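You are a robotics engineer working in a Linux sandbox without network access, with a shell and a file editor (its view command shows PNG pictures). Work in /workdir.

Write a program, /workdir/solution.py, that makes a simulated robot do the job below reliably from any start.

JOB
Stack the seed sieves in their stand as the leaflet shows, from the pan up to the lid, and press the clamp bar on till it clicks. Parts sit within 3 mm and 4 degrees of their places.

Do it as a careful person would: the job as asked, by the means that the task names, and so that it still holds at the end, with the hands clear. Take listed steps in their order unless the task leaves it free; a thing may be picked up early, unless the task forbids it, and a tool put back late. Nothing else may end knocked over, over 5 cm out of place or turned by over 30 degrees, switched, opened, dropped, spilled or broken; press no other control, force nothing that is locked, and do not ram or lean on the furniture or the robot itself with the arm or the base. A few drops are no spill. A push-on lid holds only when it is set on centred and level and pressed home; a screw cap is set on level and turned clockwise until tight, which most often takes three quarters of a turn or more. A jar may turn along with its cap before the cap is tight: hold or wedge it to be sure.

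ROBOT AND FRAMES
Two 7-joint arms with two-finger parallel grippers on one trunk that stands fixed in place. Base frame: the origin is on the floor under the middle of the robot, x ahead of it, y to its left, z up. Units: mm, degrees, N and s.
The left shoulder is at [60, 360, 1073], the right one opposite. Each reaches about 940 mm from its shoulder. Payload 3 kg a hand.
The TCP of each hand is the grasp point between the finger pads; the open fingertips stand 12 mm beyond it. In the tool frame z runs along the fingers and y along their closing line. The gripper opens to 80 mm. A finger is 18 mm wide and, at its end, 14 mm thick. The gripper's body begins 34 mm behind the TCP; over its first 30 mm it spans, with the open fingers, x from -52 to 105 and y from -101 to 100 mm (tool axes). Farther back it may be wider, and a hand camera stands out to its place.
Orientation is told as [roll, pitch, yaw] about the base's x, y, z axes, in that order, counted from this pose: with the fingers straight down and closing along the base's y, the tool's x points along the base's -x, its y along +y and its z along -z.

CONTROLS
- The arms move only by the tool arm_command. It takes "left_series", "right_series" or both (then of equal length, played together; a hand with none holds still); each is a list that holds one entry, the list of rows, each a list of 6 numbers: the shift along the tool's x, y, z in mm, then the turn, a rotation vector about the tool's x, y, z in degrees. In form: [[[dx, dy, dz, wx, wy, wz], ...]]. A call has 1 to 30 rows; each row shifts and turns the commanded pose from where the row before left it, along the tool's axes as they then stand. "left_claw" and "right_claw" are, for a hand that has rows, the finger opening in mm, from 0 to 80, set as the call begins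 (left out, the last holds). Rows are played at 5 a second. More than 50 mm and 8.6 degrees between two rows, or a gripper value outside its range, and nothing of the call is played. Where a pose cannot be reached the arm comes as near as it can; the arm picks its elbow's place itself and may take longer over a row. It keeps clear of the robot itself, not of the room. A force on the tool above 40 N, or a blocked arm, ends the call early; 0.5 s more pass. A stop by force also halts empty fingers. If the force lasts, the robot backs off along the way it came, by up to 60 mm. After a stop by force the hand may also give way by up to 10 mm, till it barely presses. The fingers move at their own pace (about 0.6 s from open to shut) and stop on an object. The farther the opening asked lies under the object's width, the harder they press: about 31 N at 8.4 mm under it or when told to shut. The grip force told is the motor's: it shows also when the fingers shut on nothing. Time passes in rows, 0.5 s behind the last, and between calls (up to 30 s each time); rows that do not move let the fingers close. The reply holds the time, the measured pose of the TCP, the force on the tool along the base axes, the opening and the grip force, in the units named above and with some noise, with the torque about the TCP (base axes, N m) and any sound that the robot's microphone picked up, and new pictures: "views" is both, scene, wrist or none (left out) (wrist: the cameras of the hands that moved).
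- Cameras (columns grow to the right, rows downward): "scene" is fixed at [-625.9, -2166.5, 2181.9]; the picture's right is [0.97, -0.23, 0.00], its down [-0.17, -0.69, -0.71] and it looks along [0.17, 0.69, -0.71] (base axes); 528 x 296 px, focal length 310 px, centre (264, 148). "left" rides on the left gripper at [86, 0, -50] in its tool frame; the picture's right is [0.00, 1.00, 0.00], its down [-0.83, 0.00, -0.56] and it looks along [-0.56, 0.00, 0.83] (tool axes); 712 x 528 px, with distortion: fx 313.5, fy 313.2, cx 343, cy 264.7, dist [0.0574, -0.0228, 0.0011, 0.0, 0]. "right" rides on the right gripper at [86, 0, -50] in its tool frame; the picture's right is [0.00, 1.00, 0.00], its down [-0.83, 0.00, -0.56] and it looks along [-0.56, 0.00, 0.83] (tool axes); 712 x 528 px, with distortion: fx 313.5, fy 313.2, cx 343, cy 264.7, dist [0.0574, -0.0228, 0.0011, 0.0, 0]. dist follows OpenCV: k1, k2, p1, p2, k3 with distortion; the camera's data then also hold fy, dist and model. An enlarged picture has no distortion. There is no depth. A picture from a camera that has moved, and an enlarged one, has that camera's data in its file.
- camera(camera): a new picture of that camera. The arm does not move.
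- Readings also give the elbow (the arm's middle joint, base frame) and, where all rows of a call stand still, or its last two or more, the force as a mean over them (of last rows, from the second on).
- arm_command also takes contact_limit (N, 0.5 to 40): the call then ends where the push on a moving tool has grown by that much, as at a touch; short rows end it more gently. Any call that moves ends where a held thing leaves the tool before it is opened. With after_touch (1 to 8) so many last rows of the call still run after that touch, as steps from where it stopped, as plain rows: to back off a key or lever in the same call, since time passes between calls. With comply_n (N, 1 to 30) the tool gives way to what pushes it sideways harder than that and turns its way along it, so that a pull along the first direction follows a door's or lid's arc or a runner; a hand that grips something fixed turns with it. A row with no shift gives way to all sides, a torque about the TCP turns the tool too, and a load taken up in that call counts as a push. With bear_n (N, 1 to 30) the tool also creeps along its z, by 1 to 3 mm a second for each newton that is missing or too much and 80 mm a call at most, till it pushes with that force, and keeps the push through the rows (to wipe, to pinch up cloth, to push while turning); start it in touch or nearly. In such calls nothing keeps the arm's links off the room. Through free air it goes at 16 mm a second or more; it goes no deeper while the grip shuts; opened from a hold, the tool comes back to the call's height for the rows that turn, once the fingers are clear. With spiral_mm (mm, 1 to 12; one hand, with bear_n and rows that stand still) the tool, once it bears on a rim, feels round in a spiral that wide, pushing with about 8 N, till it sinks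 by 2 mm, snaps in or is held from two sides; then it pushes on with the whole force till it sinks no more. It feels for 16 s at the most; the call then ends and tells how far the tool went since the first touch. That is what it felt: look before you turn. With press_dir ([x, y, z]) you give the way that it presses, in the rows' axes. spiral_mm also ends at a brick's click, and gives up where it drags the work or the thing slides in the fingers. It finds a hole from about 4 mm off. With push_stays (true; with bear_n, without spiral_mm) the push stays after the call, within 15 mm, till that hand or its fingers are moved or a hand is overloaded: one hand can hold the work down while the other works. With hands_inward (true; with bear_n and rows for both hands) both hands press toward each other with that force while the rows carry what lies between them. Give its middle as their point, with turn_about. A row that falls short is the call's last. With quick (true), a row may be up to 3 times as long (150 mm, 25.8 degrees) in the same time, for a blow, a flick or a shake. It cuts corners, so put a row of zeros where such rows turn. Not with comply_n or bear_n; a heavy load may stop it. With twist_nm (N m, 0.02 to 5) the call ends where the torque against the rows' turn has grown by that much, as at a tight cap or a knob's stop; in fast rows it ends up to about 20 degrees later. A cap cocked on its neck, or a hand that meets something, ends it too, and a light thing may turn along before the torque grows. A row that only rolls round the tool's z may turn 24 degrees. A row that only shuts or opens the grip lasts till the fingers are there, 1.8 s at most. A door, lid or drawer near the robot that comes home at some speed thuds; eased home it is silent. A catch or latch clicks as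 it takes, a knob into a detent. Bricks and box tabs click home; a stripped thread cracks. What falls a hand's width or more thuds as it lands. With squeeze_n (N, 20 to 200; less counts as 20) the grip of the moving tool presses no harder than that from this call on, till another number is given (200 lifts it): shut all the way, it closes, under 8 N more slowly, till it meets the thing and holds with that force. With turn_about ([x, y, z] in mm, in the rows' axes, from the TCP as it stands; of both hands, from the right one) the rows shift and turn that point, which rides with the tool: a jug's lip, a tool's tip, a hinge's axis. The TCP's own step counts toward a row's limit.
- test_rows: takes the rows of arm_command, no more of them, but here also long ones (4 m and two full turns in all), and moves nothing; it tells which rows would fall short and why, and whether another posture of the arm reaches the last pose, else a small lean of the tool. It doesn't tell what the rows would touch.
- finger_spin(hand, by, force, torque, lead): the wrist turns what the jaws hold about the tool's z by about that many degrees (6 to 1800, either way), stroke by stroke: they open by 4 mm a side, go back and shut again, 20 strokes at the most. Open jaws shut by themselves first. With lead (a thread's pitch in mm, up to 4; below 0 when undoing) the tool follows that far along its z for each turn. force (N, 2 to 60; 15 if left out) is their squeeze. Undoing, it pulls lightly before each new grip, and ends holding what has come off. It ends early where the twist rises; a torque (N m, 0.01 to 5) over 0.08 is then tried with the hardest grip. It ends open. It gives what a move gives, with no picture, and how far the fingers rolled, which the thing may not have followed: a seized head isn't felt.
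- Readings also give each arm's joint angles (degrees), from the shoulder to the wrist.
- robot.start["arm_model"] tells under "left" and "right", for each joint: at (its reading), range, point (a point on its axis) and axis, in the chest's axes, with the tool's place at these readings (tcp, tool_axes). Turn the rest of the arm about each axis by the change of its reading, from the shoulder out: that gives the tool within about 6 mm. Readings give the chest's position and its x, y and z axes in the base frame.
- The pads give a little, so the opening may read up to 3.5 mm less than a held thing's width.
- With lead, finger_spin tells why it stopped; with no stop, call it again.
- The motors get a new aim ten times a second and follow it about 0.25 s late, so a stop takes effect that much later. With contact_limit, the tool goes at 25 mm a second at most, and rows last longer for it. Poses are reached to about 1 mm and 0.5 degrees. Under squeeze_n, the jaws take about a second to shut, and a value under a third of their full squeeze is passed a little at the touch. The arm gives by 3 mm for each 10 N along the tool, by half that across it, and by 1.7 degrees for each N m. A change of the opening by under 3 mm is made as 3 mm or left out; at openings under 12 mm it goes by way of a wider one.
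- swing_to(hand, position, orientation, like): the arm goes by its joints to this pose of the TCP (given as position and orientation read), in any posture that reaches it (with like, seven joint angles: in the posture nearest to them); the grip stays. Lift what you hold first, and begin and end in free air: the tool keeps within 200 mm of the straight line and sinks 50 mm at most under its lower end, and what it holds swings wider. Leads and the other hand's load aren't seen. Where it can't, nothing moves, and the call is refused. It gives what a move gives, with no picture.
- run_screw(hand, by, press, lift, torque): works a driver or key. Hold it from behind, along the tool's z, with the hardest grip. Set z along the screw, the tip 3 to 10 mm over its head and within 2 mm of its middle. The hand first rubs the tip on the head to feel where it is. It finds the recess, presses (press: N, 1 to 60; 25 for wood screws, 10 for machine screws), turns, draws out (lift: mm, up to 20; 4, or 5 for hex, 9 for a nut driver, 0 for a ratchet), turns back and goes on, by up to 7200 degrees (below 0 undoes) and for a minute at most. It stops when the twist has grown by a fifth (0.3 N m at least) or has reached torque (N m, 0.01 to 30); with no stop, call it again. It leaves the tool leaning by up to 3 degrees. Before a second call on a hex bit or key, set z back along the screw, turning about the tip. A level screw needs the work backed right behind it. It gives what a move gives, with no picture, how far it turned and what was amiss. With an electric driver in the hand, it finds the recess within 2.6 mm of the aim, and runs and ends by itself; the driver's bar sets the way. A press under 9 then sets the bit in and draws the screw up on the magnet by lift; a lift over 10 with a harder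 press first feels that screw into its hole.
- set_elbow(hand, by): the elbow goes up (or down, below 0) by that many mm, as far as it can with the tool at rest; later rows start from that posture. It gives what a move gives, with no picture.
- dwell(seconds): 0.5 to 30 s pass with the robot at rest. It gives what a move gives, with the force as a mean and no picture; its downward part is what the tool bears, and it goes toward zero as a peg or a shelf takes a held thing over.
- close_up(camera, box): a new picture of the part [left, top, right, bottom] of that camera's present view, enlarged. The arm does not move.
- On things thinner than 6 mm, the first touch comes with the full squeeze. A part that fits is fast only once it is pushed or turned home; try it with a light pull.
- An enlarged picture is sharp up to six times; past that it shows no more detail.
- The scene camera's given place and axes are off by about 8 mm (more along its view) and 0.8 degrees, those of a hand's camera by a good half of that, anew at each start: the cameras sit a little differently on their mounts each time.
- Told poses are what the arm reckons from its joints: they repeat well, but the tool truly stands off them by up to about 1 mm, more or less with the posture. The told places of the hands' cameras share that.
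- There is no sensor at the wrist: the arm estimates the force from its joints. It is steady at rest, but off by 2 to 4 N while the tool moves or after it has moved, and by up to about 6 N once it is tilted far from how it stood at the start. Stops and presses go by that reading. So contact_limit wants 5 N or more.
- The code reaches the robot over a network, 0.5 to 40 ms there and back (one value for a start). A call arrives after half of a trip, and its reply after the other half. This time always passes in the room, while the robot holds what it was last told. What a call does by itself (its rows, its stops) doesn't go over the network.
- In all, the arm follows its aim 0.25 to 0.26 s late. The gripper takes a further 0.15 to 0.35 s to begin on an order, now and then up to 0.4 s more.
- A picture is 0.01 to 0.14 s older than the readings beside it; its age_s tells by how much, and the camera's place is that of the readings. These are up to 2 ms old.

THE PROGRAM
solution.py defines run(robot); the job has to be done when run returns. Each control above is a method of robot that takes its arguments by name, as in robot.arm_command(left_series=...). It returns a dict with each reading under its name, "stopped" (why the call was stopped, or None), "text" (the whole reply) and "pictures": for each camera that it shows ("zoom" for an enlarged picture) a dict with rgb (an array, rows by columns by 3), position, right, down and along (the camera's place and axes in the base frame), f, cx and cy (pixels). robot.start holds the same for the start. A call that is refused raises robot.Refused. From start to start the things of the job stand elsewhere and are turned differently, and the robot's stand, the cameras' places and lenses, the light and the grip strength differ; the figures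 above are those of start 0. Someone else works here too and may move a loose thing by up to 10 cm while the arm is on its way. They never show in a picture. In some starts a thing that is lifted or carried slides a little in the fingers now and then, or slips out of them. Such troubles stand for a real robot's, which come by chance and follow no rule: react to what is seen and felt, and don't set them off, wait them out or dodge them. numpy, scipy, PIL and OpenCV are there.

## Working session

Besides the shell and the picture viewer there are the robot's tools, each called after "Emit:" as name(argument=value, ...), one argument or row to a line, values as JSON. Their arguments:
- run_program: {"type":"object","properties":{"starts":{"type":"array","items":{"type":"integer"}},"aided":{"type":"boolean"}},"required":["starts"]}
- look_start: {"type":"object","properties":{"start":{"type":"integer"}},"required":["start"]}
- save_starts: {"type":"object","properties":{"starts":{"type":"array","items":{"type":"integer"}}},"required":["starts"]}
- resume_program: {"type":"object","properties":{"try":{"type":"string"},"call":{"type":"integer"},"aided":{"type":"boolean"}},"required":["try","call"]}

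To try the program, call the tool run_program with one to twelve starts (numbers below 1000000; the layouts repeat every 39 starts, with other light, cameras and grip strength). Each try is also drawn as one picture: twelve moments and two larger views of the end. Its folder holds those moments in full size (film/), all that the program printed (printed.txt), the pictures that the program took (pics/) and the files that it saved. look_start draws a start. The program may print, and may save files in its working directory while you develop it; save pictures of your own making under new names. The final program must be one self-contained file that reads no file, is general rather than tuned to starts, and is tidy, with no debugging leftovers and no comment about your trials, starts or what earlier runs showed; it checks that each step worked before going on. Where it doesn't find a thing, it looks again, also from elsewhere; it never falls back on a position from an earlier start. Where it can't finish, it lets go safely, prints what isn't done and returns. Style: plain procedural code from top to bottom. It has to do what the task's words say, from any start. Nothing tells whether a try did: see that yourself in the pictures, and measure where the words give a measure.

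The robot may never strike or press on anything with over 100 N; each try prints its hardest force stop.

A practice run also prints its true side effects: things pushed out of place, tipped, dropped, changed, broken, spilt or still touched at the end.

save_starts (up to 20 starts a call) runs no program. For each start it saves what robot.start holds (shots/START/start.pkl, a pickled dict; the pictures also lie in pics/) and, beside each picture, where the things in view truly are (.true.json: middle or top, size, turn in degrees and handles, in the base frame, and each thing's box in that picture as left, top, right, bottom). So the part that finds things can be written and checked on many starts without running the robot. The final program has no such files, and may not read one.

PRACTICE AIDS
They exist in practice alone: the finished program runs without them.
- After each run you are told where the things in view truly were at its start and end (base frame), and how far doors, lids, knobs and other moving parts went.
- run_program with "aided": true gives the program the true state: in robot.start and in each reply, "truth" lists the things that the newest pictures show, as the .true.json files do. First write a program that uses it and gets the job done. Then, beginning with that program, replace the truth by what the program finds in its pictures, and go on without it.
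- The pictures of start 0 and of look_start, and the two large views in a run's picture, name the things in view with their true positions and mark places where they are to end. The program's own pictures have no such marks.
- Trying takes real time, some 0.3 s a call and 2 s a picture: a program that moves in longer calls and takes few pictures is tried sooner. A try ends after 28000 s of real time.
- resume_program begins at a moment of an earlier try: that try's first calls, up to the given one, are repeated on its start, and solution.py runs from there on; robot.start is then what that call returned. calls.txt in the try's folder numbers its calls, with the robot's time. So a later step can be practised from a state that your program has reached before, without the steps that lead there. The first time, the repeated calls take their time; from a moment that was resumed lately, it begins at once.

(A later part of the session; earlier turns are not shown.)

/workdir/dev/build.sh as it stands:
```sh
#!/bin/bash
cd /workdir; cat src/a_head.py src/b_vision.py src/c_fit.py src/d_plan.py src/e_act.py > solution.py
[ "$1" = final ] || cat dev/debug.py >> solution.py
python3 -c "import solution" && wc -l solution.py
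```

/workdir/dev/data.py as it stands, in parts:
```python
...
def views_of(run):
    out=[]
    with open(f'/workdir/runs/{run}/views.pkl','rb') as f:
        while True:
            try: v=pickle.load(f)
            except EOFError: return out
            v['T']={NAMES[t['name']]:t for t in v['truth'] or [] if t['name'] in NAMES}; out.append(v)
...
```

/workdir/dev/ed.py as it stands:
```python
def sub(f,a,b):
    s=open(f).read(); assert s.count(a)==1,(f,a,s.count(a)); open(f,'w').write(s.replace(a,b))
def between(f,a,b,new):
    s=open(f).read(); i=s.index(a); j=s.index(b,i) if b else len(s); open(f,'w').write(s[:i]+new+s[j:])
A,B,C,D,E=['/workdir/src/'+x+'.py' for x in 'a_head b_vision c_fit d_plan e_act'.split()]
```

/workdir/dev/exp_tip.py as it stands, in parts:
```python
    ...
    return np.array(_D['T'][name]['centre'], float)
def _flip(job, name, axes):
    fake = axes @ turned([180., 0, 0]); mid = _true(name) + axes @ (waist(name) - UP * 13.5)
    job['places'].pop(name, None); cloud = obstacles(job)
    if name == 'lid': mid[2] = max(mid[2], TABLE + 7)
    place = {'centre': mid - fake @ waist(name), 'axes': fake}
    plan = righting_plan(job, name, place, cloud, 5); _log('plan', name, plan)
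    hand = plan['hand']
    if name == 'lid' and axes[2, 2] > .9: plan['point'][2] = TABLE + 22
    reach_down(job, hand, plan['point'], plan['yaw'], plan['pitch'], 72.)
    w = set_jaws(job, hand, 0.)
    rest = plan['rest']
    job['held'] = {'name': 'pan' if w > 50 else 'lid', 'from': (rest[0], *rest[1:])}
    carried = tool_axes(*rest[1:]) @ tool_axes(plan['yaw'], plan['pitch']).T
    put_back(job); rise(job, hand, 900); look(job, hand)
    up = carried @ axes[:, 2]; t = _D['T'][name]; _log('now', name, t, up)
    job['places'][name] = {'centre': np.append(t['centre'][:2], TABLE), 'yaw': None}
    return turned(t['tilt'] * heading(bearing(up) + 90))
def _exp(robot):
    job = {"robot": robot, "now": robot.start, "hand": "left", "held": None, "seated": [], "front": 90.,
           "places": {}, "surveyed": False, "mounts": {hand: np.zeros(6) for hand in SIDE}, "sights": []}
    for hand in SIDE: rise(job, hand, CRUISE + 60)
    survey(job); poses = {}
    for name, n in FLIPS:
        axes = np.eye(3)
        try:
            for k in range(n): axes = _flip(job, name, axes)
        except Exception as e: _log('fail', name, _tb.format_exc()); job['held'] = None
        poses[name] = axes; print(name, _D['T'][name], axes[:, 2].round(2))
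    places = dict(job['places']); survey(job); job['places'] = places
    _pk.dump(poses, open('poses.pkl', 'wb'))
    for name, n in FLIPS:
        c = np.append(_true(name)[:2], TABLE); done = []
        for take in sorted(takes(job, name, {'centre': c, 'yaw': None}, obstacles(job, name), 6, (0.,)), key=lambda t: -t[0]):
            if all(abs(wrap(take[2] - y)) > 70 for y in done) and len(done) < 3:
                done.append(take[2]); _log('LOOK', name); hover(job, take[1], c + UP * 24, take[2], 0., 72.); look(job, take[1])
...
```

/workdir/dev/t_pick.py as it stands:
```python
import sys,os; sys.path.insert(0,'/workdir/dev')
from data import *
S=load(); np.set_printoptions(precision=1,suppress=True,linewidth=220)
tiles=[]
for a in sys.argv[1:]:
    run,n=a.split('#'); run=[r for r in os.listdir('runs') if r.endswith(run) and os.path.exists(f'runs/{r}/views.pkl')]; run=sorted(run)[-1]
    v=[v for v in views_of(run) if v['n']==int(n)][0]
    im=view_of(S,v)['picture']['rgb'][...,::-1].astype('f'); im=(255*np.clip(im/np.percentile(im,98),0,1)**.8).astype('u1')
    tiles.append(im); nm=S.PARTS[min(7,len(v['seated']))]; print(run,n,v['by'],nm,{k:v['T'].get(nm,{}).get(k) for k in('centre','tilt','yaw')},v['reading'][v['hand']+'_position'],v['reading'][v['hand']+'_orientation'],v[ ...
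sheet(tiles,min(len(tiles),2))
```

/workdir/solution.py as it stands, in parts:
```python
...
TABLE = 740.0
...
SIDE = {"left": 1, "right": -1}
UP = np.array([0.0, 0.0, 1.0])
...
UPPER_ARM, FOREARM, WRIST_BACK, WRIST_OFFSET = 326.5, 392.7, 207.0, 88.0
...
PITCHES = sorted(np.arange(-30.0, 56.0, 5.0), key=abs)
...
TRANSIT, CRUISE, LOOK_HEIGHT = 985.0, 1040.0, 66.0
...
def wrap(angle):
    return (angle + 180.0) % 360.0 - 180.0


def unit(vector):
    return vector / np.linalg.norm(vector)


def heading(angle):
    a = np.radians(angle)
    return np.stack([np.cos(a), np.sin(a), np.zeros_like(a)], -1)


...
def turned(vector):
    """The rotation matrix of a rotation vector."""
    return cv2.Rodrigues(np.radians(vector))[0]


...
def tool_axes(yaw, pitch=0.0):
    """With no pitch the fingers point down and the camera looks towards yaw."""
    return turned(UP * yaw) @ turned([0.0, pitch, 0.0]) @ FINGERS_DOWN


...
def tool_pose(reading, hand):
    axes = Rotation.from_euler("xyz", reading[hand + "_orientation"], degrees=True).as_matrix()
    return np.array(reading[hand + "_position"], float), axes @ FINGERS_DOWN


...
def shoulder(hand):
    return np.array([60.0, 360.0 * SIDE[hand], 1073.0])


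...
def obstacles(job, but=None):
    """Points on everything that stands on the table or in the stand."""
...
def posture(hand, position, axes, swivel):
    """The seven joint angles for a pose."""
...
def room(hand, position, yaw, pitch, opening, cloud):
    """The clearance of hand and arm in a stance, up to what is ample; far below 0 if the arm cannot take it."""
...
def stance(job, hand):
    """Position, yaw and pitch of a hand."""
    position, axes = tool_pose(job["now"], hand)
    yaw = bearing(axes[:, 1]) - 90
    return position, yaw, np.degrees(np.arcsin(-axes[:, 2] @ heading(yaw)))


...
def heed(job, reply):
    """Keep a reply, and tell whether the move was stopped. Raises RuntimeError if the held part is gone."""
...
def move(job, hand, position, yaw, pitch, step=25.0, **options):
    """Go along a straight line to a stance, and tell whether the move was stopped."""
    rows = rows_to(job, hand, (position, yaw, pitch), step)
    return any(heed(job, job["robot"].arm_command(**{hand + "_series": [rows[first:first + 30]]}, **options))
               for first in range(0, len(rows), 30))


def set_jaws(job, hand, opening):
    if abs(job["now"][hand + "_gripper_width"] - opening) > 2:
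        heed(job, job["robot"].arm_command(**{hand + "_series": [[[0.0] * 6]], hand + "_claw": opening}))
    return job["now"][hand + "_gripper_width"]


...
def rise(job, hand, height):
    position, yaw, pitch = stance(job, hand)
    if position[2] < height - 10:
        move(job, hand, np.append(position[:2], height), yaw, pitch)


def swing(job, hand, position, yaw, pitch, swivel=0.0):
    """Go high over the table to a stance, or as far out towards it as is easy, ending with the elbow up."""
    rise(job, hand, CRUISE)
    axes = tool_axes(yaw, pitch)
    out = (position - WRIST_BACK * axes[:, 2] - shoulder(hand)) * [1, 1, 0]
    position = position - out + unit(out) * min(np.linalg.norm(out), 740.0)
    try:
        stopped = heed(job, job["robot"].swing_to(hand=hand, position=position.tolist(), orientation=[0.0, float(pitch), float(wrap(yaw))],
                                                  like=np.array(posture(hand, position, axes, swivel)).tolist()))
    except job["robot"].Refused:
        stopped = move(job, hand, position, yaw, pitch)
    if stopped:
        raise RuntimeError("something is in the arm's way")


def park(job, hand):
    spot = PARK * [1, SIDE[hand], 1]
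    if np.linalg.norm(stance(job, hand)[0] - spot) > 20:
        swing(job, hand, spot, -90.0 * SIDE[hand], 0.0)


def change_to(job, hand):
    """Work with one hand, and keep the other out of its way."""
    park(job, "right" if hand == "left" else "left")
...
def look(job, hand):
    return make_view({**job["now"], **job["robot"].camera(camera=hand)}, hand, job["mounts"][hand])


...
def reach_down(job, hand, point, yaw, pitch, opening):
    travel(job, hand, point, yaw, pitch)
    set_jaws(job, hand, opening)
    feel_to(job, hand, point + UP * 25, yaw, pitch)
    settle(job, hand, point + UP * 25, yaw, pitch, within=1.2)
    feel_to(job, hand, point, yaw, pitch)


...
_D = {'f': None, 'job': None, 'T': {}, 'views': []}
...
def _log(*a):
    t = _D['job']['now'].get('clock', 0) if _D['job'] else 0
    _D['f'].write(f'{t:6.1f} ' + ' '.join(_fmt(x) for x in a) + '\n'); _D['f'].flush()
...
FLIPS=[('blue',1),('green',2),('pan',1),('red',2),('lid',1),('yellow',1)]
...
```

```bash
cd /workdir && PYTHONPATH=dev python3 - <<'E'
from ed import *
sub(E,'''        stopped = move(job, hand, position, yaw, pitch)
''','''        easy = np.append((shoulder(hand) + unit(out) * 520)[:2], position[2])
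        stopped = any(move(job, hand, *goal) for goal in [(easy, *stance(job, hand)[1:]), (easy, yaw, pitch), (position, yaw, pitch)])
''')
s=open('/workdir/dev/exp_tip.py').read()
s=s.replace("def _flip(job, name, axes):\n","def _flip(job, name, axes):\n    global PITCHES\n    PITCHES = [-32., 64.] if axes[2, 2] > .5 else [-25., -10., 0., 55.]\n")
s=s.replace("; job['held'] = None\n","\n").replace("    rest = plan['rest']\n","    rest = plan['rest']; PITCHES = [0.]\n")
open('/workdir/dev/exp_tip.py','w').write(s)
E
dev/build.sh; echo "FLIPS=[('blue',1),('green',2),('pan',1),('red',2),('lid',2),('yellow',1)]" >> solution.py; cat dev/exp_tip.py >> solution.py
```

```text
1279 solution.py
```

Emit:
run_program(
  starts=[0],
  aided=true,
)

```text
start 0: the program ran to its end; ended at 737 s after 277 calls; force stops 0; side effects: sv yellow on the floor; picture: runs/020_start0/film.png
truly, at the start (base frame, mm): sieve stand middle [797.0, -87.0, 832.0], turned -12.0 degrees; seed pan middle [725.0, -237.0, 753.0], turned -8.0 degrees; blue sieve middle [614.0, 112.0, 753.0], turned -47.0 degrees; green sieve middle [727.0, 34.0, 753.0], turned -103.0 degrees; yellow sieve middle [642.0, 202.0, 753.0], turned -9.0 degrees; orange sieve middle [633.0, 7.0, 753.0], turned 81.0 degrees; red sieve middle [630.0, -142.0, 753.0], turned 138.0 degrees; sieve lid middle [678.0, -348.0, 753.0], turned 83.0 degrees; clamp bar middle [844.0, -258.0, 746.0], turned 99.0 degrees
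truly, at the end (base frame, mm): sieve stand middle [797.0, -87.0, 832.0], turned -12.0 degrees; seed pan middle [762.0, 174.0, 753.0], turned 92.0 degrees; blue sieve middle [619.0, 417.0, 753.0], turned -58.0 degrees; green sieve middle [825.0, 160.0, 753.0], turned -117.0 degrees; yellow sieve middle [267.0, 217.0, 13.0], turned -56.0 degrees; orange sieve middle [633.0, 7.0, 753.0], turned 81.0 degrees; red sieve middle [686.0, -228.0, 753.0], turned -38.0 degrees; sieve lid middle [747.0, 329.0, 753.0], turned -15.0 degrees; clamp bar middle [844.0, -258.0, 746.0], turned 99.0 degrees
blue {'name': 'blue sieve', 'centre': [619.0, 417.0, 753.0], 'size': [59.0, 59.0, 27.0], 'yaw': -58.0, 'tilt': 0, 'foot_top_z': [740.0, 767.0]} [0. 0. 1.]
green {'name': 'green sieve', 'centre': [820.0, 161.0, 753.0], 'size': [59.0, 59.0, 27.0], 'yaw': -117.0, 'tilt': 0, 'foot_top_z': [740.0, 767.0]} [0. 0. 1.]
pan {'name': 'seed pan', 'centre': [762.0, 174.0, 753.0], 'size': [59.0, 59.0, 27.0], 'yaw': 92.0, 'tilt': 0, 'foot_top_z': [740.0, 767.0]} [0. 0. 1.]
red {'name': 'red sieve', 'centre': [686.0, -228.0, 753.0], 'size': [59.0, 59.0, 27.0], 'yaw': -38.0, 'tilt': 0, 'foot_top_z': [740.0, 767.0]} [0. 0. 1.]
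lid {'name': 'sieve lid', 'centre': [747.0, 329.0, 753.0], 'size': [58.0, 58.0, 26.0], 'yaw': -15.0, 'tilt': 180, 'foot_top_z': [740.0, 766.0]} [-0. -0. -1.]
yellow {'name': 'yellow sieve', 'centre': [621.0, 219.0, 1030.0], 'size': [59.0, 59.0, 27.0], 'yaw': 9.0, 'tilt': 0, 'foot_top_z': [1016.0, 1043.0]} [0. 0. 1.]
```

```bash
cd /workdir && grep -v "fit \|picture" runs/020_start0/log.txt | grep -B5 "now \|fail\|REFUSED" | sed 's/elbow.*//; s/size=([^)]*)//' | cut -c1-200 | head -75
```

```text
  62.8       #29 l 8 {contact_limit=9.00} -> [631.3 353.8 786.3] [0.1 64.0 -75.9] F [1.2 0.1 1.4] w 57.40   
  71.2       #30 l 9 {contact_limit=6.00} -> [631.3 353.1 772.7] [0.1 64.0 -75.9] F [1.2 -0.4 2.2] w 57.40 stopped in row 9 (left hand): the force on the tool changed by as much as was asked; the c  
  73.7       #31 l 1 {left_claw=72.00} -> [631.3 353.1 772.7] [0.1 64.0 -75.9] F [1.2 -0.1 1.6] w 72.50   
  74.8       #32 l 3  -> [631.6 353.4 838.5] [0.0 63.9 -76.0] F [1.0 0.4 -0.8] w 72.50   
  75.9       #33 l 3  -> [631.2 352.9 900.4] [0.0 63.9 -76.0] F [0.0 -0.4 0.3] w 72.50   
  77.1 now blue {name=blue sieve centre=(619.00 417.00 753.00)  yaw=-58.00 tilt=0 foot_top_z=(740.00 767.00)} [0.2 -1.0 -0.1]
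--
 102.2       #44 l 8 {contact_limit=9.00} -> [775.3 113.7 787.2] [0.1 64.2 -124.0] F [0.1 -0.8 -1.4] w 57.90   
 110.7       #45 l 10 {contact_limit=6.00} -> [775.5 114.7 772.3] [-0.6 63.6 -124.6] F [2.2 0.2 1.0] w 57.90 stopped in row 10 (left hand): the force on the tool changed by as much as was asked; the  
 113.4       #46 l 1 {left_claw=72.00} -> [775.5 114.7 772.2] [-0.6 63.6 -124.6] F [1.8 0.0 0.6] w 71.80   
 114.5       #47 l 3  -> [775.2 114.7 838.5] [0.2 63.8 -123.5] F [0.5 3.1 0.0] w 71.80   
 115.8       #48 l 3  -> [775.2 114.5 899.4] [0.2 63.7 -123.6] F [0.4 3.3 -0.3] w 71.80   
 116.9 now green {name=green sieve centre=(806.00 166.00 753.00)  yaw=-97.00 tilt=0 foot_top_z=(740.00 767.00)} [-0.6 -0.8 -0.1]
--
 142.8       #59 l 8 {contact_limit=9.00} -> [774.5 115.6 786.2] [-0.3 63.8 -138.0] F [0.5 -0.3 -0.9] w 57.00   
 151.2       #60 l 9 {contact_limit=6.00} -> [774.9 115.6 772.1] [0.7 64.1 -137.7] F [1.2 0.6 -0.6] w 57.00 stopped in row 9 (left hand): the force on the tool changed by as much as was asked; the c  
 153.8       #61 l 1 {left_claw=72.00} -> [774.8 115.6 772.0] [0.7 64.1 -137.6] F [1.1 0.6 -0.9] w 72.00   
 154.9       #62 l 3  -> [774.2 115.1 837.6] [-1.1 64.1 -139.3] F [1.9 0.3 -1.9] w 72.00   
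 156.1       #63 l 3  -> [774.3 116.0 900.3] [0.6 64.0 -137.7] F [0.8 1.2 -2.1] w 72.00   
 157.3 now green {name=green sieve centre=(820.00 161.00 753.00)  yaw=-117.00 tilt=0 foot_top_z=(740.00 767.00)} [-0.7 -0.7 -0.1]
--
 166.1       #70 r 5 {contact_limit=9.00} -> [723.6 -240.5 788.3] [0.4 -32.2 91.8] F [3.0 0.7 3.0] w 72.00   
 174.5       #71 r 1  -> [724.7 -239.8 788.1] [-0.2 -32.0 92.1] F [2.5 0.5 1.9] w 72.00   
 175.2       #72 r 1 {contact_limit=9.00} -> [725.1 -239.3 762.9] [-0.2 -32.1 92.1] F [4.2 0.4 1.7] w 72.00   
 176.7       #73 r 1 {right_claw=0.00} -> [725.4 -238.9 762.8] [0.0 -31.7 91.9] F [5.0 0.3 3.1] w 57.30   
 178.4       #74 r 12  -> [725.4 -240.2 1040.4] [0.0 -31.7 91.9] F [4.0 0.7 1.0] w 57.30   
 181.3 REFUSED swing_to it found no way there; nothing moved
--
 194.2       #80 r 8 {contact_limit=9.00} -> [713.6 112.9 837.3] [0.2 63.9 -133.3] F [4.5 -1.2 2.4] w 57.30   
 200.9       #81 r 30 {contact_limit=6.00} -> [712.2 111.8 832.5] [0.1 63.9 -133.3] F [4.0 -1.4 1.6] w 57.30   
 202.2       #82 r 5 {contact_limit=6.00} -> [711.3 110.5 827.0] [0.1 63.9 -133.4] F [4.7 -0.1 2.3] w 57.30   
 203.6       #83 r 1 {right_claw=72.00} -> [711.3 110.5 827.1] [0.1 63.9 -133.4] F [4.8 -0.1 2.4] w 72.20   
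 204.9       #84 r 3  -> [711.3 109.9 892.9] [0.1 63.8 -133.4] F [3.9 -1.2 -0.4] w 72.20   
 206.0 now pan {name=seed pan centre=(762.00 174.00 753.00)  yaw=92.00 tilt=0 foot_top_z=(740.00 767.00)} [-0.7 -0.7 -0.1]
--
 236.1       #96 l 8 {contact_limit=9.00} -> [622.8 -242.4 787.4] [0.0 64.0 -162.1] F [-0.8 0.7 -2.2] w 57.40   
 244.5       #97 l 10 {contact_limit=6.00} -> [622.7 -243.0 771.6] [0.0 64.0 -162.2] F [-0.5 0.9 -0.6] w 57.40 stopped in row 10 (left hand): the force on the tool changed by as much as was asked; the
 247.4       #98 l 1 {left_claw=72.00} -> [622.7 -243.0 771.5] [0.0 64.0 -162.2] F [-0.7 1.0 -0.7] w 72.30   
 248.5       #99 l 3  -> [622.7 -242.2 837.5] [0.0 63.9 -162.2] F [0.2 0.0 -3.2] w 72.30   
 249.8       #100 l 3  -> [622.5 -242.0 899.7] [-0.1 63.9 -162.3] F [0.1 1.0 -0.4] w 72.30   
 250.9 now red {name=red sieve centre=(685.00 -226.00 753.00)  yaw=38.00 tilt=0 foot_top_z=(740.00 767.00)} [-0.9 -0.3 -0.1]
--
 256.0       #104 l 5  -> [684.8 -223.4 985.4] [-0.1 -31.8 -84.1] F [-0.6 0.7 -0.8] w 72.30   
 257.5       #105 l 5 {contact_limit=9.00} -> [684.7 -222.9 787.9] [-0.1 -31.9 -84.0] F [-0.7 -0.2 -1.2] w 72.30   
 265.9       #106 l 1 {contact_limit=9.00} -> [685.3 -223.0 763.1] [0.0 -31.9 -84.0] F [0.8 1.3 -0.5] w 72.30   
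 267.4       #107 l 1 {left_claw=0.00} -> [684.8 -223.8 762.2] [0.3 -31.9 -84.2] F [0.2 1.2 -1.0] w 57.30   
 269.4       #108 l 12  -> [685.2 -221.8 1040.3] [-0.1 -32.0 -83.9] F [-1.8 0.0 -0.5] w 57.30   
 272.3 REFUSED swing_to it found no way there; nothing moved
--
 284.6       #114 l 8 {contact_limit=9.00} -> [622.5 -240.3 787.2] [0.6 64.0 -173.4] F [-0.6 2.3 -2.9] w 57.30   
 293.0       #115 l 10 {contact_limit=6.00} -> [622.9 -240.2 771.2] [-0.4 64.2 -174.3] F [0.5 4.6 2.0] w 57.30   
 295.5       #116 l 1 {left_claw=72.00} -> [622.9 -240.1 771.1] [-0.5 64.2 -174.4] F [0.8 3.6 -2.5] w 72.20   
 297.1       #117 l 3  -> [623.1 -240.1 834.8] [-0.5 64.1 -174.5] F [1.4 0.5 -2.9] w 72.20   
 298.2       #118 l 3  -> [622.9 -239.8 899.9] [0.5 63.9 -173.5] F [0.7 2.5 -2.7] w 72.20   
 299.3 now red {name=red sieve centre=(686.00 -228.00 753.00)  yaw=-38.00 tilt=0 foot_top_z=(740.00 767.00)} [-1.0 -0.1 -0.1]
--
 328.2       #131 r 8 {contact_limit=9.00} -> [794.0 56.9 785.2] [0.1 64.2 -169.0] F [0.5 -2.2 0.8] w 56.20   
 336.7       #132 r 10 {contact_limit=6.00} -> [793.7 57.0 768.4] [-0.2 64.0 -169.3] F [0.9 -2.8 4.0] w 56.20   
 339.2       #133 r 1 {right_claw=72.00} -> [793.3 57.0 766.2] [-0.6 63.4 -169.7] F [1.2 -2.3 2.7] w 72.20   
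 340.4       #134 r 3  -> [792.8 56.5 832.5] [0.7 63.8 -168.4] F [0.5 -1.8 0.6] w 72.20   
 341.6       #135 r 3  -> [793.2 57.1 898.9] [-0.7 63.4 -169.7] F [0.8 -2.8 -0.3] w 72.20   
 342.7 now lid {name=sieve lid centre=(786.00 57.00 756.00)  yaw=-22.00 tilt=142 foot_top_z=(721.00 790.00)} [-1.0 -0.2 -0.1]
--
 373.0       #147 l 9 {contact_limit=9.00} -> [748.7 329.1 770.5] [-0.1 -25.2 12.2] F [0.2 2.2 -0.5] w 56.50   
 382.1       #148 l 9 {contact_limit=6.00} -> [748.7 329.2 765.3] [-0.1 -25.3 12.2] F [-0.2 2.5 1.3] w 56.50 stopped in row 6 (left hand): the force on the tool changed by as much as was asked; the c 
 383.8       #149 l 1 {left_claw=72.00} -> [748.7 329.2 765.2] [-0.1 -25.3 12.2] F [-0.3 2.0 0.5] w 72.50   
 384.7       #150 l 3  -> [748.0 329.4 830.5] [0.1 -25.0 12.1] F [2.3 2.4 -1.0] w 72.50   
 385.8       #151 l 3  -> [748.6 329.7 900.2] [0.1 -25.0 12.1] F [0.7 3.0 -3.2] w 72.50   
 386.9 now lid {name=sieve lid centre=(747.00 329.00 753.00)  yaw=-15.00 tilt=180 foot_top_z=(740.00 766.00)} [-0.2 -0.0 -1.0]
--
 403.7       #158 l 1 {contact_limit=9.00} -> [642.8 204.4 763.6] [-0.4 -31.7 -123.8] F [-1.0 0.3 0.2] w 72.50   
 405.2       #159 l 1 {left_claw=0.00} -> [643.0 204.5 763.4] [-0.4 -31.6 -123.8] F [-1.3 0.3 0.5] w 4.80   
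 406.9       #160 l 12  -> [643.6 205.7 1039.3] [0.0 -31.9 -124.2] F [-0.9 -0.4 -1.9] w 4.80   
 409.9 !! rise it slipped out of the fingers
 409.9 !! put_back it slipped out of the fingers
```

```bash
cd /workdir && PYTHONPATH=dev python3 - <<'E'
from ed import *
between(E,"def swing(job","def park(job",'''def swing(job, hand, position, yaw, pitch, swivel=0.0):
    """Go high over the table to a stance, or as far out towards it as is easy, ending with the elbow up.

    If the robot finds no way, the hand first goes upright at a middling reach.
    """
    rise(job, hand, CRUISE)
    axes = tool_axes(yaw, pitch)
    out = (position - WRIST_BACK * axes[:, 2] - shoulder(hand)) * [1, 1, 0]
    position = position - out + unit(out) * min(np.linalg.norm(out), 740.0)
    easy = np.append((shoulder(hand) + unit(out) * 560)[:2], position[2])
    for detour in ([(easy, *stance(job, hand)[1:]), (easy, yaw, 0.0)], [(position, yaw, pitch)]):
        try:
            reply = job["robot"].swing_to(hand=hand, position=position.tolist(), orientation=[0.0, float(pitch), float(wrap(yaw))],
                                          like=np.array(posture(hand, position, axes, swivel)).tolist())
        except job["robot"].Refused:
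            reply = None
        if heed(job, reply) if reply else any(move(job, hand, *goal) for goal in detour):
            raise RuntimeError("something is in the arm's way")
        if reply:
            return


''')
s=open('/workdir/dev/exp_tip.py').read()
i=s.index("def _flip"); j=s.index("def _exp")
s=s[:i]+'''def _flip(job, name, lean, height, spot):
    pl = job['places'].pop(name); cloud = obstacles(job); c = pl['centre']
    best = None
    for hand, yaw in product(SIDE, np.arange(0, 360, 10.)):
        f = room(hand, c + UP * 23, yaw, -30., 72., cloud)
        for y2 in np.arange(0, 360, 15.):
            g = room(hand, np.array([*spot, TABLE + height]), y2, lean, 72., cloud) if f > 5 else -100
            m = min(f, g) - abs(wrap(y2 - yaw)) / 60 - abs(posture(hand, np.array([*spot, TABLE + height]), tool_axes(y2, lean), 0)[4]) / 30 if g > -5 else -999
            if best is None or m > best[0]: best = (m, hand, yaw, y2, f, g)
    _log('plan', name, best); _, hand, yaw, y2, *_ = best
    reach_down(job, hand, c + UP * (22 if name == 'lid' else 23), yaw, -30., 72.)
    w = set_jaws(job, hand, 0.); rise(job, hand, CRUISE)
    swing(job, hand, np.array([*spot, CRUISE]), y2, 50.)
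    p = np.array([*spot, 900.]); move(job, hand, p, y2, 50.)
    n = int((lean - 50) / 6) + 1
    heed(job, job['robot'].arm_command(**{hand + '_series': [[[0, 0, 0, 0, (lean - 50) / n, 0]] * n]}))
    at, ax = tool_pose(job['now'], hand); d = (np.array([*spot, TABLE + height]) - at) @ ax / 8
    heed(job, job['robot'].arm_command(**{hand + '_series': [[[*d, 0, 0, 0]] * 8]}, contact_limit=9.))
    set_jaws(job, hand, 80.)
    heed(job, job['robot'].arm_command(**{hand + '_series': [[[*(-d), 0, 0, 0]] * 8 + [[0, 0, 0, 0, -(lean - 50) / n, 0]] * n]}))
    look(job, hand); t = _D['T'][name]; _log('now', name, t)
    job['places'][name] = {'centre': np.append(t['centre'][:2], TABLE), 'yaw': None}
    return turned(t['tilt'] * heading(y2 + 90))
'''+s[j:]
s=s.replace("    for name, n in FLIPS:\n        axes = np.eye(3)\n        try:\n            for k in range(n): axes = _flip(job, name, axes)\n        except Exception as e: _log('fail', name, _tb.format_exc())\n","    for name, *n in FLIPS:\n        axes = _flip(job, name, *n)\n").replace("for name, n in FLIPS","for name, *n in FLIPS")
open('/workdir/dev/exp_tip.py','w').write(s)
E
dev/build.sh; echo "FLIPS=[('yellow',115.,85,(640,420)),('blue',76.,42,(780,330)),('green',115.,85,(640,220)),('lid',64.,30,(780,120)),('pan',76.,42,(640,-400)),('red',115.,85,(640,-240))]" >> solution.py; cat dev/exp_tip.py >> solution.py
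```

```text
1285 solution.py
```

Emit:
run_program(
  starts=[0],
  aided=true,
)

```text
start 0: the program crashed; ended at 134 s after 52 calls; force stops 0; side effects: sv orange is still touched; picture: runs/021_start0/film.png
truly, at the start (base frame, mm): sieve stand middle [797.0, -87.0, 832.0], turned -12.0 degrees; seed pan middle [725.0, -237.0, 753.0], turned -8.0 degrees; blue sieve middle [614.0, 112.0, 753.0], turned -47.0 degrees; green sieve middle [727.0, 34.0, 753.0], turned -103.0 degrees; yellow sieve middle [642.0, 202.0, 753.0], turned -9.0 degrees; orange sieve middle [633.0, 7.0, 753.0], turned 81.0 degrees; red sieve middle [630.0, -142.0, 753.0], turned 138.0 degrees; sieve lid middle [678.0, -348.0, 753.0], turned 83.0 degrees; clamp bar middle [844.0, -258.0, 746.0], turned 99.0 degrees
truly, at the end (base frame, mm): sieve stand middle [797.0, -87.0, 832.0], turned -12.0 degrees; seed pan middle [725.0, -237.0, 753.0], turned -8.0 degrees; blue sieve middle [771.0, 402.0, 753.0], turned -29.0 degrees; green sieve middle [727.0, 34.0, 753.0], turned -103.0 degrees; yellow sieve middle [566.0, 419.0, 753.0], turned -9.0 degrees; orange sieve middle [633.0, 5.0, 754.0], turned 81.0 degrees; red sieve middle [630.0, -142.0, 753.0], turned 138.0 degrees; sieve lid middle [678.0, -348.0, 753.0], turned 83.0 degrees; clamp bar middle [844.0, -258.0, 746.0], turned 99.0 degrees; leaflet middle [1031.0, -46.0, 873.0], turned -88.0 degrees
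yellow {'name': 'yellow sieve', 'centre': [566.0, 419.0, 753.0], 'size': [59.0, 59.0, 27.0], 'yaw': -9.0, 'tilt': 0, 'foot_top_z': [740.0, 767.0]} [0. 0. 1.]
blue {'name': 'blue sieve', 'centre': [771.0, 402.0, 753.0], 'size': [59.0, 59.0, 27.0], 'yaw': -29.0, 'tilt': 0, 'foot_top_z': [740.0, 767.0]} [0. 0. 1.]
Traceback (most recent call last):
  File "solution.py", line 1283, in run
    try: _run(_Robot(robot))
         ~~~~^^^^^^^^^^^^^^^
  File "solution.py", line 1319, in _exp
    axes = _flip(job, name, *n)
  File "solution.py", line 1300, in _flip
    reach_down(job, hand, c + UP * (22 if name == 'lid' else 23), yaw, -30., 72.)
    ~~~~~~~~~~^^^^^^^^^^^^^^^^^^^^^^^^^^^^^^^^^^^^^^^^^^^^^^^^^^^^^^^^^^^^^^^^^^^
  File "solution.py", line 1010, in reach_down
    feel_to(job, hand, point, yaw, pitch)
    ~~~~~~~^^^^^^^^^^^^^^^^^^^^^^^^^^^^^^
  File "solution.py", line 813, in feel_to
    raise RuntimeError("something is in the hand's way")
RuntimeError: something is in the hand's way
```

```bash
cd /workdir && grep -v "fit " runs/021_start0/log.txt | awk '$1>25' | sed 's/elbow.*//; s/size=([^)]*)//' | cut -c1-200 | grep -v "^ *File\|^  *[a-z~^]" | head -48; python3 dev/t_pick.py 021_start0#31
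```

```text
  42.0       #17 swing l -> [642.1 204.2 1040.0] [0.0 -29.9 0.1] J (3 2 11 131 -23 19 35) w 80.00   
  45.6       #18 l 4  -> [641.6 204.6 985.3] [0.0 -29.9 0.0] F [1.2 0.1 -1.5] w 80.00   
  46.9       #19 l 1 {left_claw=72.00} -> [641.6 204.5 985.4] [0.0 -29.9 0.0] F [1.3 0.2 -1.9] w 72.00   
  47.8       #20 l 5 {contact_limit=9.00} -> [642.8 205.2 788.1] [0.0 -30.0 0.0] F [0.1 1.2 0.2] w 72.00   
  56.2       #21 l 1 {contact_limit=9.00} -> [642.2 204.3 762.9] [0.0 -30.0 0.0] F [0.6 2.7 -2.0] w 72.00   
  57.7       #22 l 1 {left_claw=0.00} -> [642.3 204.2 762.8] [0.0 -30.0 0.0] F [0.6 2.7 -2.1] w 57.30   
  59.5       #23 l 12  -> [640.7 204.3 1039.9] [0.0 -30.0 0.0] F [2.1 0.7 -1.4] w 57.30   
  62.5       #24 swing l -> [638.7 420.0 1040.4] [-0.1 50.1 0.0] J (-5 48 1 51 -5 131 -5) w 57.30   
  65.8       #25 l 6  -> [640.0 420.1 899.5] [0.0 50.0 0.0] F [-0.3 -1.7 2.4] w 57.30   
  67.5       #26 l 11  -> [639.0 420.2 899.1] [-0.2 60.9 -0.2] F [1.3 -2.2 -0.4] w 57.30   
  68.7       #27 l 8 {contact_limit=9.00} -> [637.2 419.3 834.7] [-0.2 60.6 -0.2] F [0.4 -3.0 0.1] w 57.30   
  72.0       #28 l 1 {left_claw=80.00} -> [637.2 419.4 834.7] [-0.2 60.6 -0.2] F [0.4 -2.9 0.1] w 80.00   
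  73.1       #29 l 19  -> [635.8 420.2 909.1] [0.1 -4.2 -0.2] F [-1.1 0.9 -1.6] w 80.00   
  77.4       #30 picture left
  77.4 now yellow {name=yellow sieve centre=(566.00 419.00 753.00)  yaw=-9.00 tilt=0 foot_top_z=(740.00 767.00)}
  77.4 plan blue (0.41 left 270.00 270.00 11.30 2.67)
  77.4       #31 l 6  -> [635.5 419.7 1040.2] [0.1 -4.4 -0.1] F [0.9 2.3 0.2] w 80.00   
  80.1       #32 swing l -> [614.1 112.5 1040.3] [0.0 -29.8 -89.8] J (14 8 4 116 36 51 -94) w 80.00   
  82.8       #33 l 4  -> [613.7 112.2 984.5] [0.0 -29.9 -90.2] F [-1.8 -0.2 -0.7] w 80.00   
  84.2       #34 l 1 {left_claw=72.00} -> [613.7 112.2 984.5] [-0.1 -30.4 -90.2] F [-1.2 -0.8 -0.7] w 72.00   
  85.1       #35 l 5 {contact_limit=9.00} -> [614.4 113.4 788.2] [0.1 -30.0 -89.8] F [0.8 0.4 -1.1] w 72.00   
  93.5       #36 l 1 {contact_limit=9.00} -> [613.9 112.9 763.2] [0.1 -29.9 -90.3] F [0.6 1.3 -1.6] w 72.00   
  95.0       #37 l 1 {left_claw=0.00} -> [613.9 112.9 763.3] [0.1 -29.9 -90.3] F [0.4 1.5 -1.8] w 57.90   
  96.8       #38 l 12  -> [613.7 112.4 1039.2] [0.0 -29.8 -90.3] F [-0.1 -1.8 -3.0] w 57.90   
  99.7       #39 swing l -> [776.0 330.9 1040.3] [-0.3 49.9 -90.0] J (15 41 -1 70 -47 88 -66) w 57.90   
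 102.5       #40 l 6  -> [780.3 329.8 900.3] [0.8 50.2 -89.7] F [-1.7 0.8 -0.1] w 57.90   
 104.3       #41 l 5  -> [780.6 329.9 900.3] [0.8 76.3 -89.3] F [1.2 -0.2 0.9] w 57.90   
 105.8       #42 l 8 {contact_limit=9.00} -> [780.2 329.6 781.5] [0.9 76.2 -89.3] F [-0.3 -3.3 -1.3] w 57.90   
 111.2       #43 l 1 {left_claw=80.00} -> [780.2 329.8 781.2] [0.8 76.2 -89.3] F [-0.1 -2.9 -0.9] w 79.80   
 112.2       #44 l 13  -> [780.4 330.5 900.2] [0.3 50.1 -90.2] F [0.7 0.6 -1.3] w 79.80   
 115.3       #45 picture left
 115.3 now blue {name=blue sieve centre=(771.00 402.00 753.00)  yaw=-29.00 tilt=0 foot_top_z=(740.00 767.00)}
 115.3 plan green (-999 left 0.00 0.00 -100.00 -100)
 115.3       #46 l 6  -> [779.8 330.6 1040.0] [0.4 49.9 -90.2] F [0.2 2.8 1.1] w 79.80   
 117.2       #47 swing l -> [727.6 34.8 1040.2] [0.2 -30.0 -0.1] J (27 24 0 98 -25 33 46) w 79.80   
 120.6       #48 l 4  -> [727.1 34.8 984.5] [-0.4 -29.9 0.3] F [0.3 0.7 -3.0] w 79.80   
 121.9       #49 l 1 {left_claw=72.00} -> [727.0 34.8 984.5] [-0.4 -29.9 0.3] F [0.5 0.2 -2.7] w 71.80   
 122.8       #50 l 5 {contact_limit=9.00} -> [727.8 35.6 787.3] [0.2 -30.0 -0.1] F [-0.4 3.5 -1.8] w 71.80   
 131.2       #51 l 1 {contact_limit=9.00} -> [727.0 34.9 770.5] [-0.1 -29.2 -0.2] F [0.7 2.8 0.0] w 71.80 stopped in row 1 (left hand): the force on the tool changed by as much as was asked; the c  
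 133.0       #52 l 1 {contact_limit=12.00} -> [726.9 34.6 770.7] [0.1 -29.4 -0.4] F [-0.7 2.7 1.6] w 71.80 stopped in row 1 (left hand): the force on the tool changed by as much as was asked; the c  
 134.1 Traceback (most recent call last):
RuntimeError: something is in the hand's wayTraceback (most recent call last):
  File "/workdir/dev/t_pick.py", line 7, in <module>
    v=[v for v in views_of(run) if v['n']==int(n)][0]
      ~~~~~~~~~~~~~~~~~~~~~~~~~~~~~~~~~~~~~~~~~~~~^^^
IndexError: list index out of range
```

```bash
cd /workdir && python3 - <<'E'
s=open('/workdir/dev/exp_tip.py').read()
s=s.replace("for y2 in np.arange(0, 360, 15.):","for y2 in [-110. * SIDE[hand]]:").replace("g = room(hand, np.array([*spot, TABLE + height]), y2, lean, 72., cloud) if f > 5 else -100","g = 14 if f > 3 and spot[1] * SIDE[hand] > 0 else -100").replace("_, hand, yaw, y2, *_ = best\n","_, hand, yaw, y2, *_ = best\n    if best[0] < -900: return np.eye(3)\n")
open('/workdir/dev/exp_tip.py','w').write(s)
E
dev/build.sh; echo "FLIPS=[('yellow',125.,80,(680,420)),('blue',88.,50,(800,380)),('orange',125.,80,(680,270)),('lid',64.,30,(680,-440)),('pan',125.,80,(680,-330)),('red',90.,52,(800,200))]" >> solution.py; cat dev/exp_tip.py >> solution.py
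```

```text
1285 solution.py
```

Emit:
run_program(
  starts=[0],
  aided=true,
)

```text
start 0: the program ran to its end; ended at 590 s after 228 calls; force stops 0; side effects: none; picture: runs/022_start0/film.png
truly, at the start (base frame, mm): sieve stand middle [797.0, -87.0, 832.0], turned -12.0 degrees; seed pan middle [725.0, -237.0, 753.0], turned -8.0 degrees; blue sieve middle [614.0, 112.0, 753.0], turned -47.0 degrees; green sieve middle [727.0, 34.0, 753.0], turned -103.0 degrees; yellow sieve middle [642.0, 202.0, 753.0], turned -9.0 degrees; orange sieve middle [633.0, 7.0, 753.0], turned 81.0 degrees; red sieve middle [630.0, -142.0, 753.0], turned 138.0 degrees; sieve lid middle [678.0, -348.0, 753.0], turned 83.0 degrees; clamp bar middle [844.0, -258.0, 746.0], turned 99.0 degrees
truly, at the end (base frame, mm): sieve stand middle [796.0, -88.0, 832.0], turned -11.0 degrees; seed pan middle [717.0, -403.0, 753.0], turned -15.0 degrees; blue sieve middle [837.0, 460.0, 753.0], turned -54.0 degrees; green sieve middle [727.0, 34.0, 753.0], turned -103.0 degrees; yellow sieve middle [715.0, 520.0, 754.0], turned -5.0 degrees; orange sieve middle [665.0, 494.0, 769.0], turned 67.0 degrees; red sieve middle [838.0, 275.0, 753.0], turned 96.0 degrees; sieve lid middle [743.0, -319.0, 753.0], turned 81.0 degrees; clamp bar middle [844.0, -258.0, 746.0], turned 99.0 degrees; leaflet middle [1031.0, -46.0, 873.0], turned -88.0 degrees
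yellow {'name': 'yellow sieve', 'centre': [711.0, 508.0, 753.0], 'size': [59.0, 59.0, 27.0], 'yaw': -12.0, 'tilt': 0, 'foot_top_z': [740.0, 767.0]} [0. 0. 1.]
blue {'name': 'blue sieve', 'centre': [837.0, 460.0, 753.0], 'size': [59.0, 59.0, 27.0], 'yaw': -54.0, 'tilt': 0, 'foot_top_z': [740.0, 767.0]} [0. 0. 1.]
orange {'name': 'orange sieve', 'centre': [665.0, 494.0, 769.0], 'size': [59.0, 59.0, 27.0], 'yaw': 67.0, 'tilt': 90, 'foot_top_z': [733.0, 806.0]} [-0.34 -0.94 -0.  ]
lid {'name': 'sieve lid', 'centre': [743.0, -319.0, 753.0], 'size': [58.0, 58.0, 26.0], 'yaw': 81.0, 'tilt': 0, 'foot_top_z': [740.0, 766.0]} [0. 0. 1.]
pan {'name': 'seed pan', 'centre': [717.0, -403.0, 753.0], 'size': [59.0, 59.0, 27.0], 'yaw': -15.0, 'tilt': 0, 'foot_top_z': [740.0, 767.0]} [0. 0. 1.]
red {'name': 'red sieve', 'centre': [838.0, 275.0, 753.0], 'size': [59.0, 59.0, 27.0], 'yaw': 96.0, 'tilt': 0, 'foot_top_z': [740.0, 767.0]} [0. 0. 1.]
```

```bash
cd /workdir && cat dev/t_replay.py; python3 - <<'E'
import sys; sys.path.insert(0,'/workdir/dev')
from data import *
for run,name in (('022_start0','orange'),('020_start0','lid'),('016_start109','pan')):
    V=views_of(run); print(run,[(v['n'],v['by'][-1][:4],v['T'][name]['tilt']) for v in V if name in v['T'] and v['T'][name]['tilt']>5 and (v['by'][-1]!='survey')][:30])
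E
```

```text
import sys,os,collections; sys.path.insert(0,'/workdir/dev')
from data import *
S=load(); np.set_printoptions(precision=1,suppress=True,linewidth=220)
for k in 'swing set_jaws change_to'.split(): setattr(S,k,lambda *a,**k:None)
S.find_leaflet=lambda views:dict(centre=np.zeros(3),yaw=0.)
under=lambda t:np.array(t['centre'][:2]+[t['centre'][2]-t['size'][2]/2 if t['name']!='sieve stand' else 740])
tunder=lambda t:np.array(t['centre'][:2]+[t['foot_top_z'][0]],float)
def replay(run,R):
    V=views_of(run); it=iter(V); cur={}
    job=dict(hand='left',held=None,seated=[],front=90,places=None,mounts={h:np.zeros(6) for h in S.SIDE},sights=[])
    def look(job,hand):
        v=cur['q'].pop(0) if cur['q'] else None
        if v is None: raise StopIteration
        job['now']=v['reading']; cur['view']=view_of(S,v,job['mounts'][v['hand']]); return cur['view']
    S.look=look; i=0; fits=[]
    inner=S.fit
    def fit(view,name,c,a,slack): r=inner(view,name,c,a,slack); fits.append((name,r)); return r
    S.fit=fit
    true_m=np.load(f'runs/{run}/mounts.npy').reshape(2,6) if os.path.exists(f'runs/{run}/mounts.npy') else np.zeros((2,6))
    while i<len(V):
        v=V[i]; h=v['hand']; by=v['by']; job['seated']=list(v['seated']); n=S.PARTS[min(7,len(v['seated']))]; T=v['T']; cur['q']=[v]; i+=1; fits.clear(); tag=(run[4:],v['n'],n); job['hand']=h
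        kind='pan' if n=='pan' else 'sieve' if n in S.SIEVES else n
        try:
            if 'survey' in by:
                while i<len(V) and 'survey' in V[i]['by']: cur['q'].append(V[i]); i+=1
                if job['places'] is None:
                    S.survey(job); R['survey mount'].append((tag,np.concatenate([job['mounts'][k][:3]-true_m[j][:3] for j,k in enumerate(S.SIDE)]),1))
                    for k,p in job['places'].items():
                        if k in T and k!='leaflet': R['survey'].append((tag+(k,),(p['centre']-tunder(T[k]))[:2],1))
            elif n not in T: continue
            elif 'inspect' in by or 'take' in by:
                p=v['places'][n]; t=T[n]
                if np.linalg.norm(p['centre']-tunder(t))>6: continue
                if n not in job['places'] or np.linalg.norm(job['places'][n]['centre']-p['centre'])>6: job['places'][n]=dict(p)
                at='take' in by or by[-2]=='fetch'
                job['now']=v['reading']; S.inspect(job,h,n,4 if at else 8); A=S.turned(S.UP*S.stance(job,h)[1])
                R[('take ' if at else 'inspect ')+kind].append((tag,(fits[-1][1][0]-tunder(t))@A,fits[0][1][2]))
                if at:
                    S.set_jaws=lambda *a:S.GRIPS[n][1]; S.grip(job,h,n,job['places'][n]); R['mount'].append((tag,job['mounts'][h][:3]-true_m[list(S.SIDE).index(h)][:3],1))
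            elif 'look_at_held' in by and job['held'] and job['held']['name']==n:
                view=S.look_at_held(job,h); p,tool=S.tool_pose(job['now'],h); A=S.turned(S.UP*S.stance(job,h)[1]); hc=p+tool@job['held']['centre']; up=tool@job['held']['axes'][:,2]
                if T[n]['tilt']<3: R['held '+kind].append((tag,np.append((hc-tunder(T[n]))@A,np.degrees(up@A[:,0])),max(f[1][2] for f in fits)))
                fits.clear()
                if 'line_up' in by and 'stand' in T and T[n]['tilt']<3:
                    aim=S.seat_seen(job,view,n); ref=tunder(T['stand']); R['aim '+kind].append((tag,((aim-ref-hc+tunder(T[n]))@A)[:2],fits[0][1][2]))
                    R['base'].append((tag,(fits[0][1][0]-ref)@A,fits[0][1][2]))
                    if len(fits)>1 and fits[1][0] in T: R['below'].append((tag,(fits[1][1][0]-tunder(T[fits[1][0]]))@A,fits[1][1][2]))
                elif 'set_down' not in by and 'line_up' not in by: S.check_stand(job,view); R['stand'].append((tag,(job['places']['stand']['centre']-tunder(T['stand']))[:2],fits[0][1][2]))
            elif ('check_seated' in by or 'look_at_stack' in by) and n!='bar':
                job['front']=90 if n not in S.SIEVES or abs(S.wrap(T[n]['yaw']-90-job['places']['stand']['yaw']-90))<90 else -90
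                place,right=S.look_at_stack(job,h,n); A=S.turned(S.UP*S.stance(job,h)[1]); c,a,q=next(f[1] for f in fits if f[1][0] is place['centre'])
                good=T[n]['tilt']<3 and T[n]['foot_top_z'][0]<S.seat_of(job,n)[2]+2
                if good: R['seated '+kind].append((tag,np.concatenate([(c-tunder(T[n]))@A,np.degrees(a[:,2]@A)[:2]]),q))
                if n in S.SIEVES: R['label'].append((tag,np.array([S.wrap(place['label']-T[n]['yaw']+90),S.wrap(2*(T[n]['yaw']-T['stand']['yaw']))/2]),1))
                if right!=good or not good: print('  seated?',tag,right,'true tilt',T[n]['tilt'],'est',np.degrees(np.arccos(a[2,2])).round(1),'dz',(c-S.seat_of(job,n)),'err',c-tunder(T[n]),'q',round(q,2),flush=True)
        except (RuntimeError,StopIteration) as e: print('  !!',tag,by[-2:],e,[(f[0],round(f[1][2],2)) for f in fits[:6]],flush=True)
    S.fit=inner
def report(R):
    for k,L in sorted(R.items()):
        E=np.array([l[1] for l in L]); Q=np.array([l[2] for l in L]); w=np.argsort(-np.abs(E).max(1))[:2]
        print(f'{k:14s} n={len(L):3d} mean',E.mean(0),'sd',E.std(0),'q %.2f/%.2f'%(np.median(Q),Q.min()),'worst',*[f'{L[j][0][0][5:]}#{L[j][0][1]}{L[j][1]}' for j in w])
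if __name__=='__main__':
    from multiprocessing import Pool
    def one(run):
        R=collections.defaultdict(list); replay(run,R); return dict(R)
    runs=[r for r in sorted(os.listdir('runs')) if r.startswith(tuple(sys.argv[1:])) and os.path.exists(f'runs/{r}/views.pkl')]
    R=collections.defaultdict(list)
    with Pool(2) as p:
        for r in p.map(one,runs,1):
            for k,L in r.items(): R[k]+=L
    report(R); pickle.dump(dict(R),open('/tmp/R.pkl','wb'))
022_start0 [(60, '_fli', 90), (76, '_fli', 90), (91, '_fli', 90), (108, '_fli', 90), (140, '_exp', 90), (145, '_exp', 90), (150, '_exp', 90), (155, '_exp', 90), (160, '_exp', 90), (165, '_exp', 90), (170, '_exp', 90), (175, '_exp', 90), (180, '_exp', 90), (187, '_exp', 90), (192, '_exp', 90), (197, '_exp', 90), (202, '_exp', 90), (207, '_exp', 90), (212, '_exp', 90), (218, '_exp', 90), (223, '_exp', 90), (228, '_exp', 90)]
020_start0 [(136, '_fli', 142), (152, '_fli', 180), (193, '_exp', 180), (198, '_exp', 180), (203, '_exp', 180), (208, '_exp', 180), (213, '_exp', 180), (223, '_exp', 180), (228, '_exp', 180), (235, '_exp', 180), (240, '_exp', 180), (245, '_exp', 180), (251, '_exp', 180), (256, '_exp', 180), (261, '_exp', 180), (267, '_exp', 180), (272, '_exp', 180), (277, '_exp', 180)]
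016_start109 [(51, 'insp', 19), (72, 'insp', 19), (93, 'insp', 19), (114, 'insp', 19), (135, 'insp', 19), (156, 'insp', 19), (177, 'insp', 19), (198, 'insp', 19), (219, 'insp', 19), (240, 'insp', 19), (261, 'insp', 19), (282, 'insp', 19), (303, 'insp', 19)]
```

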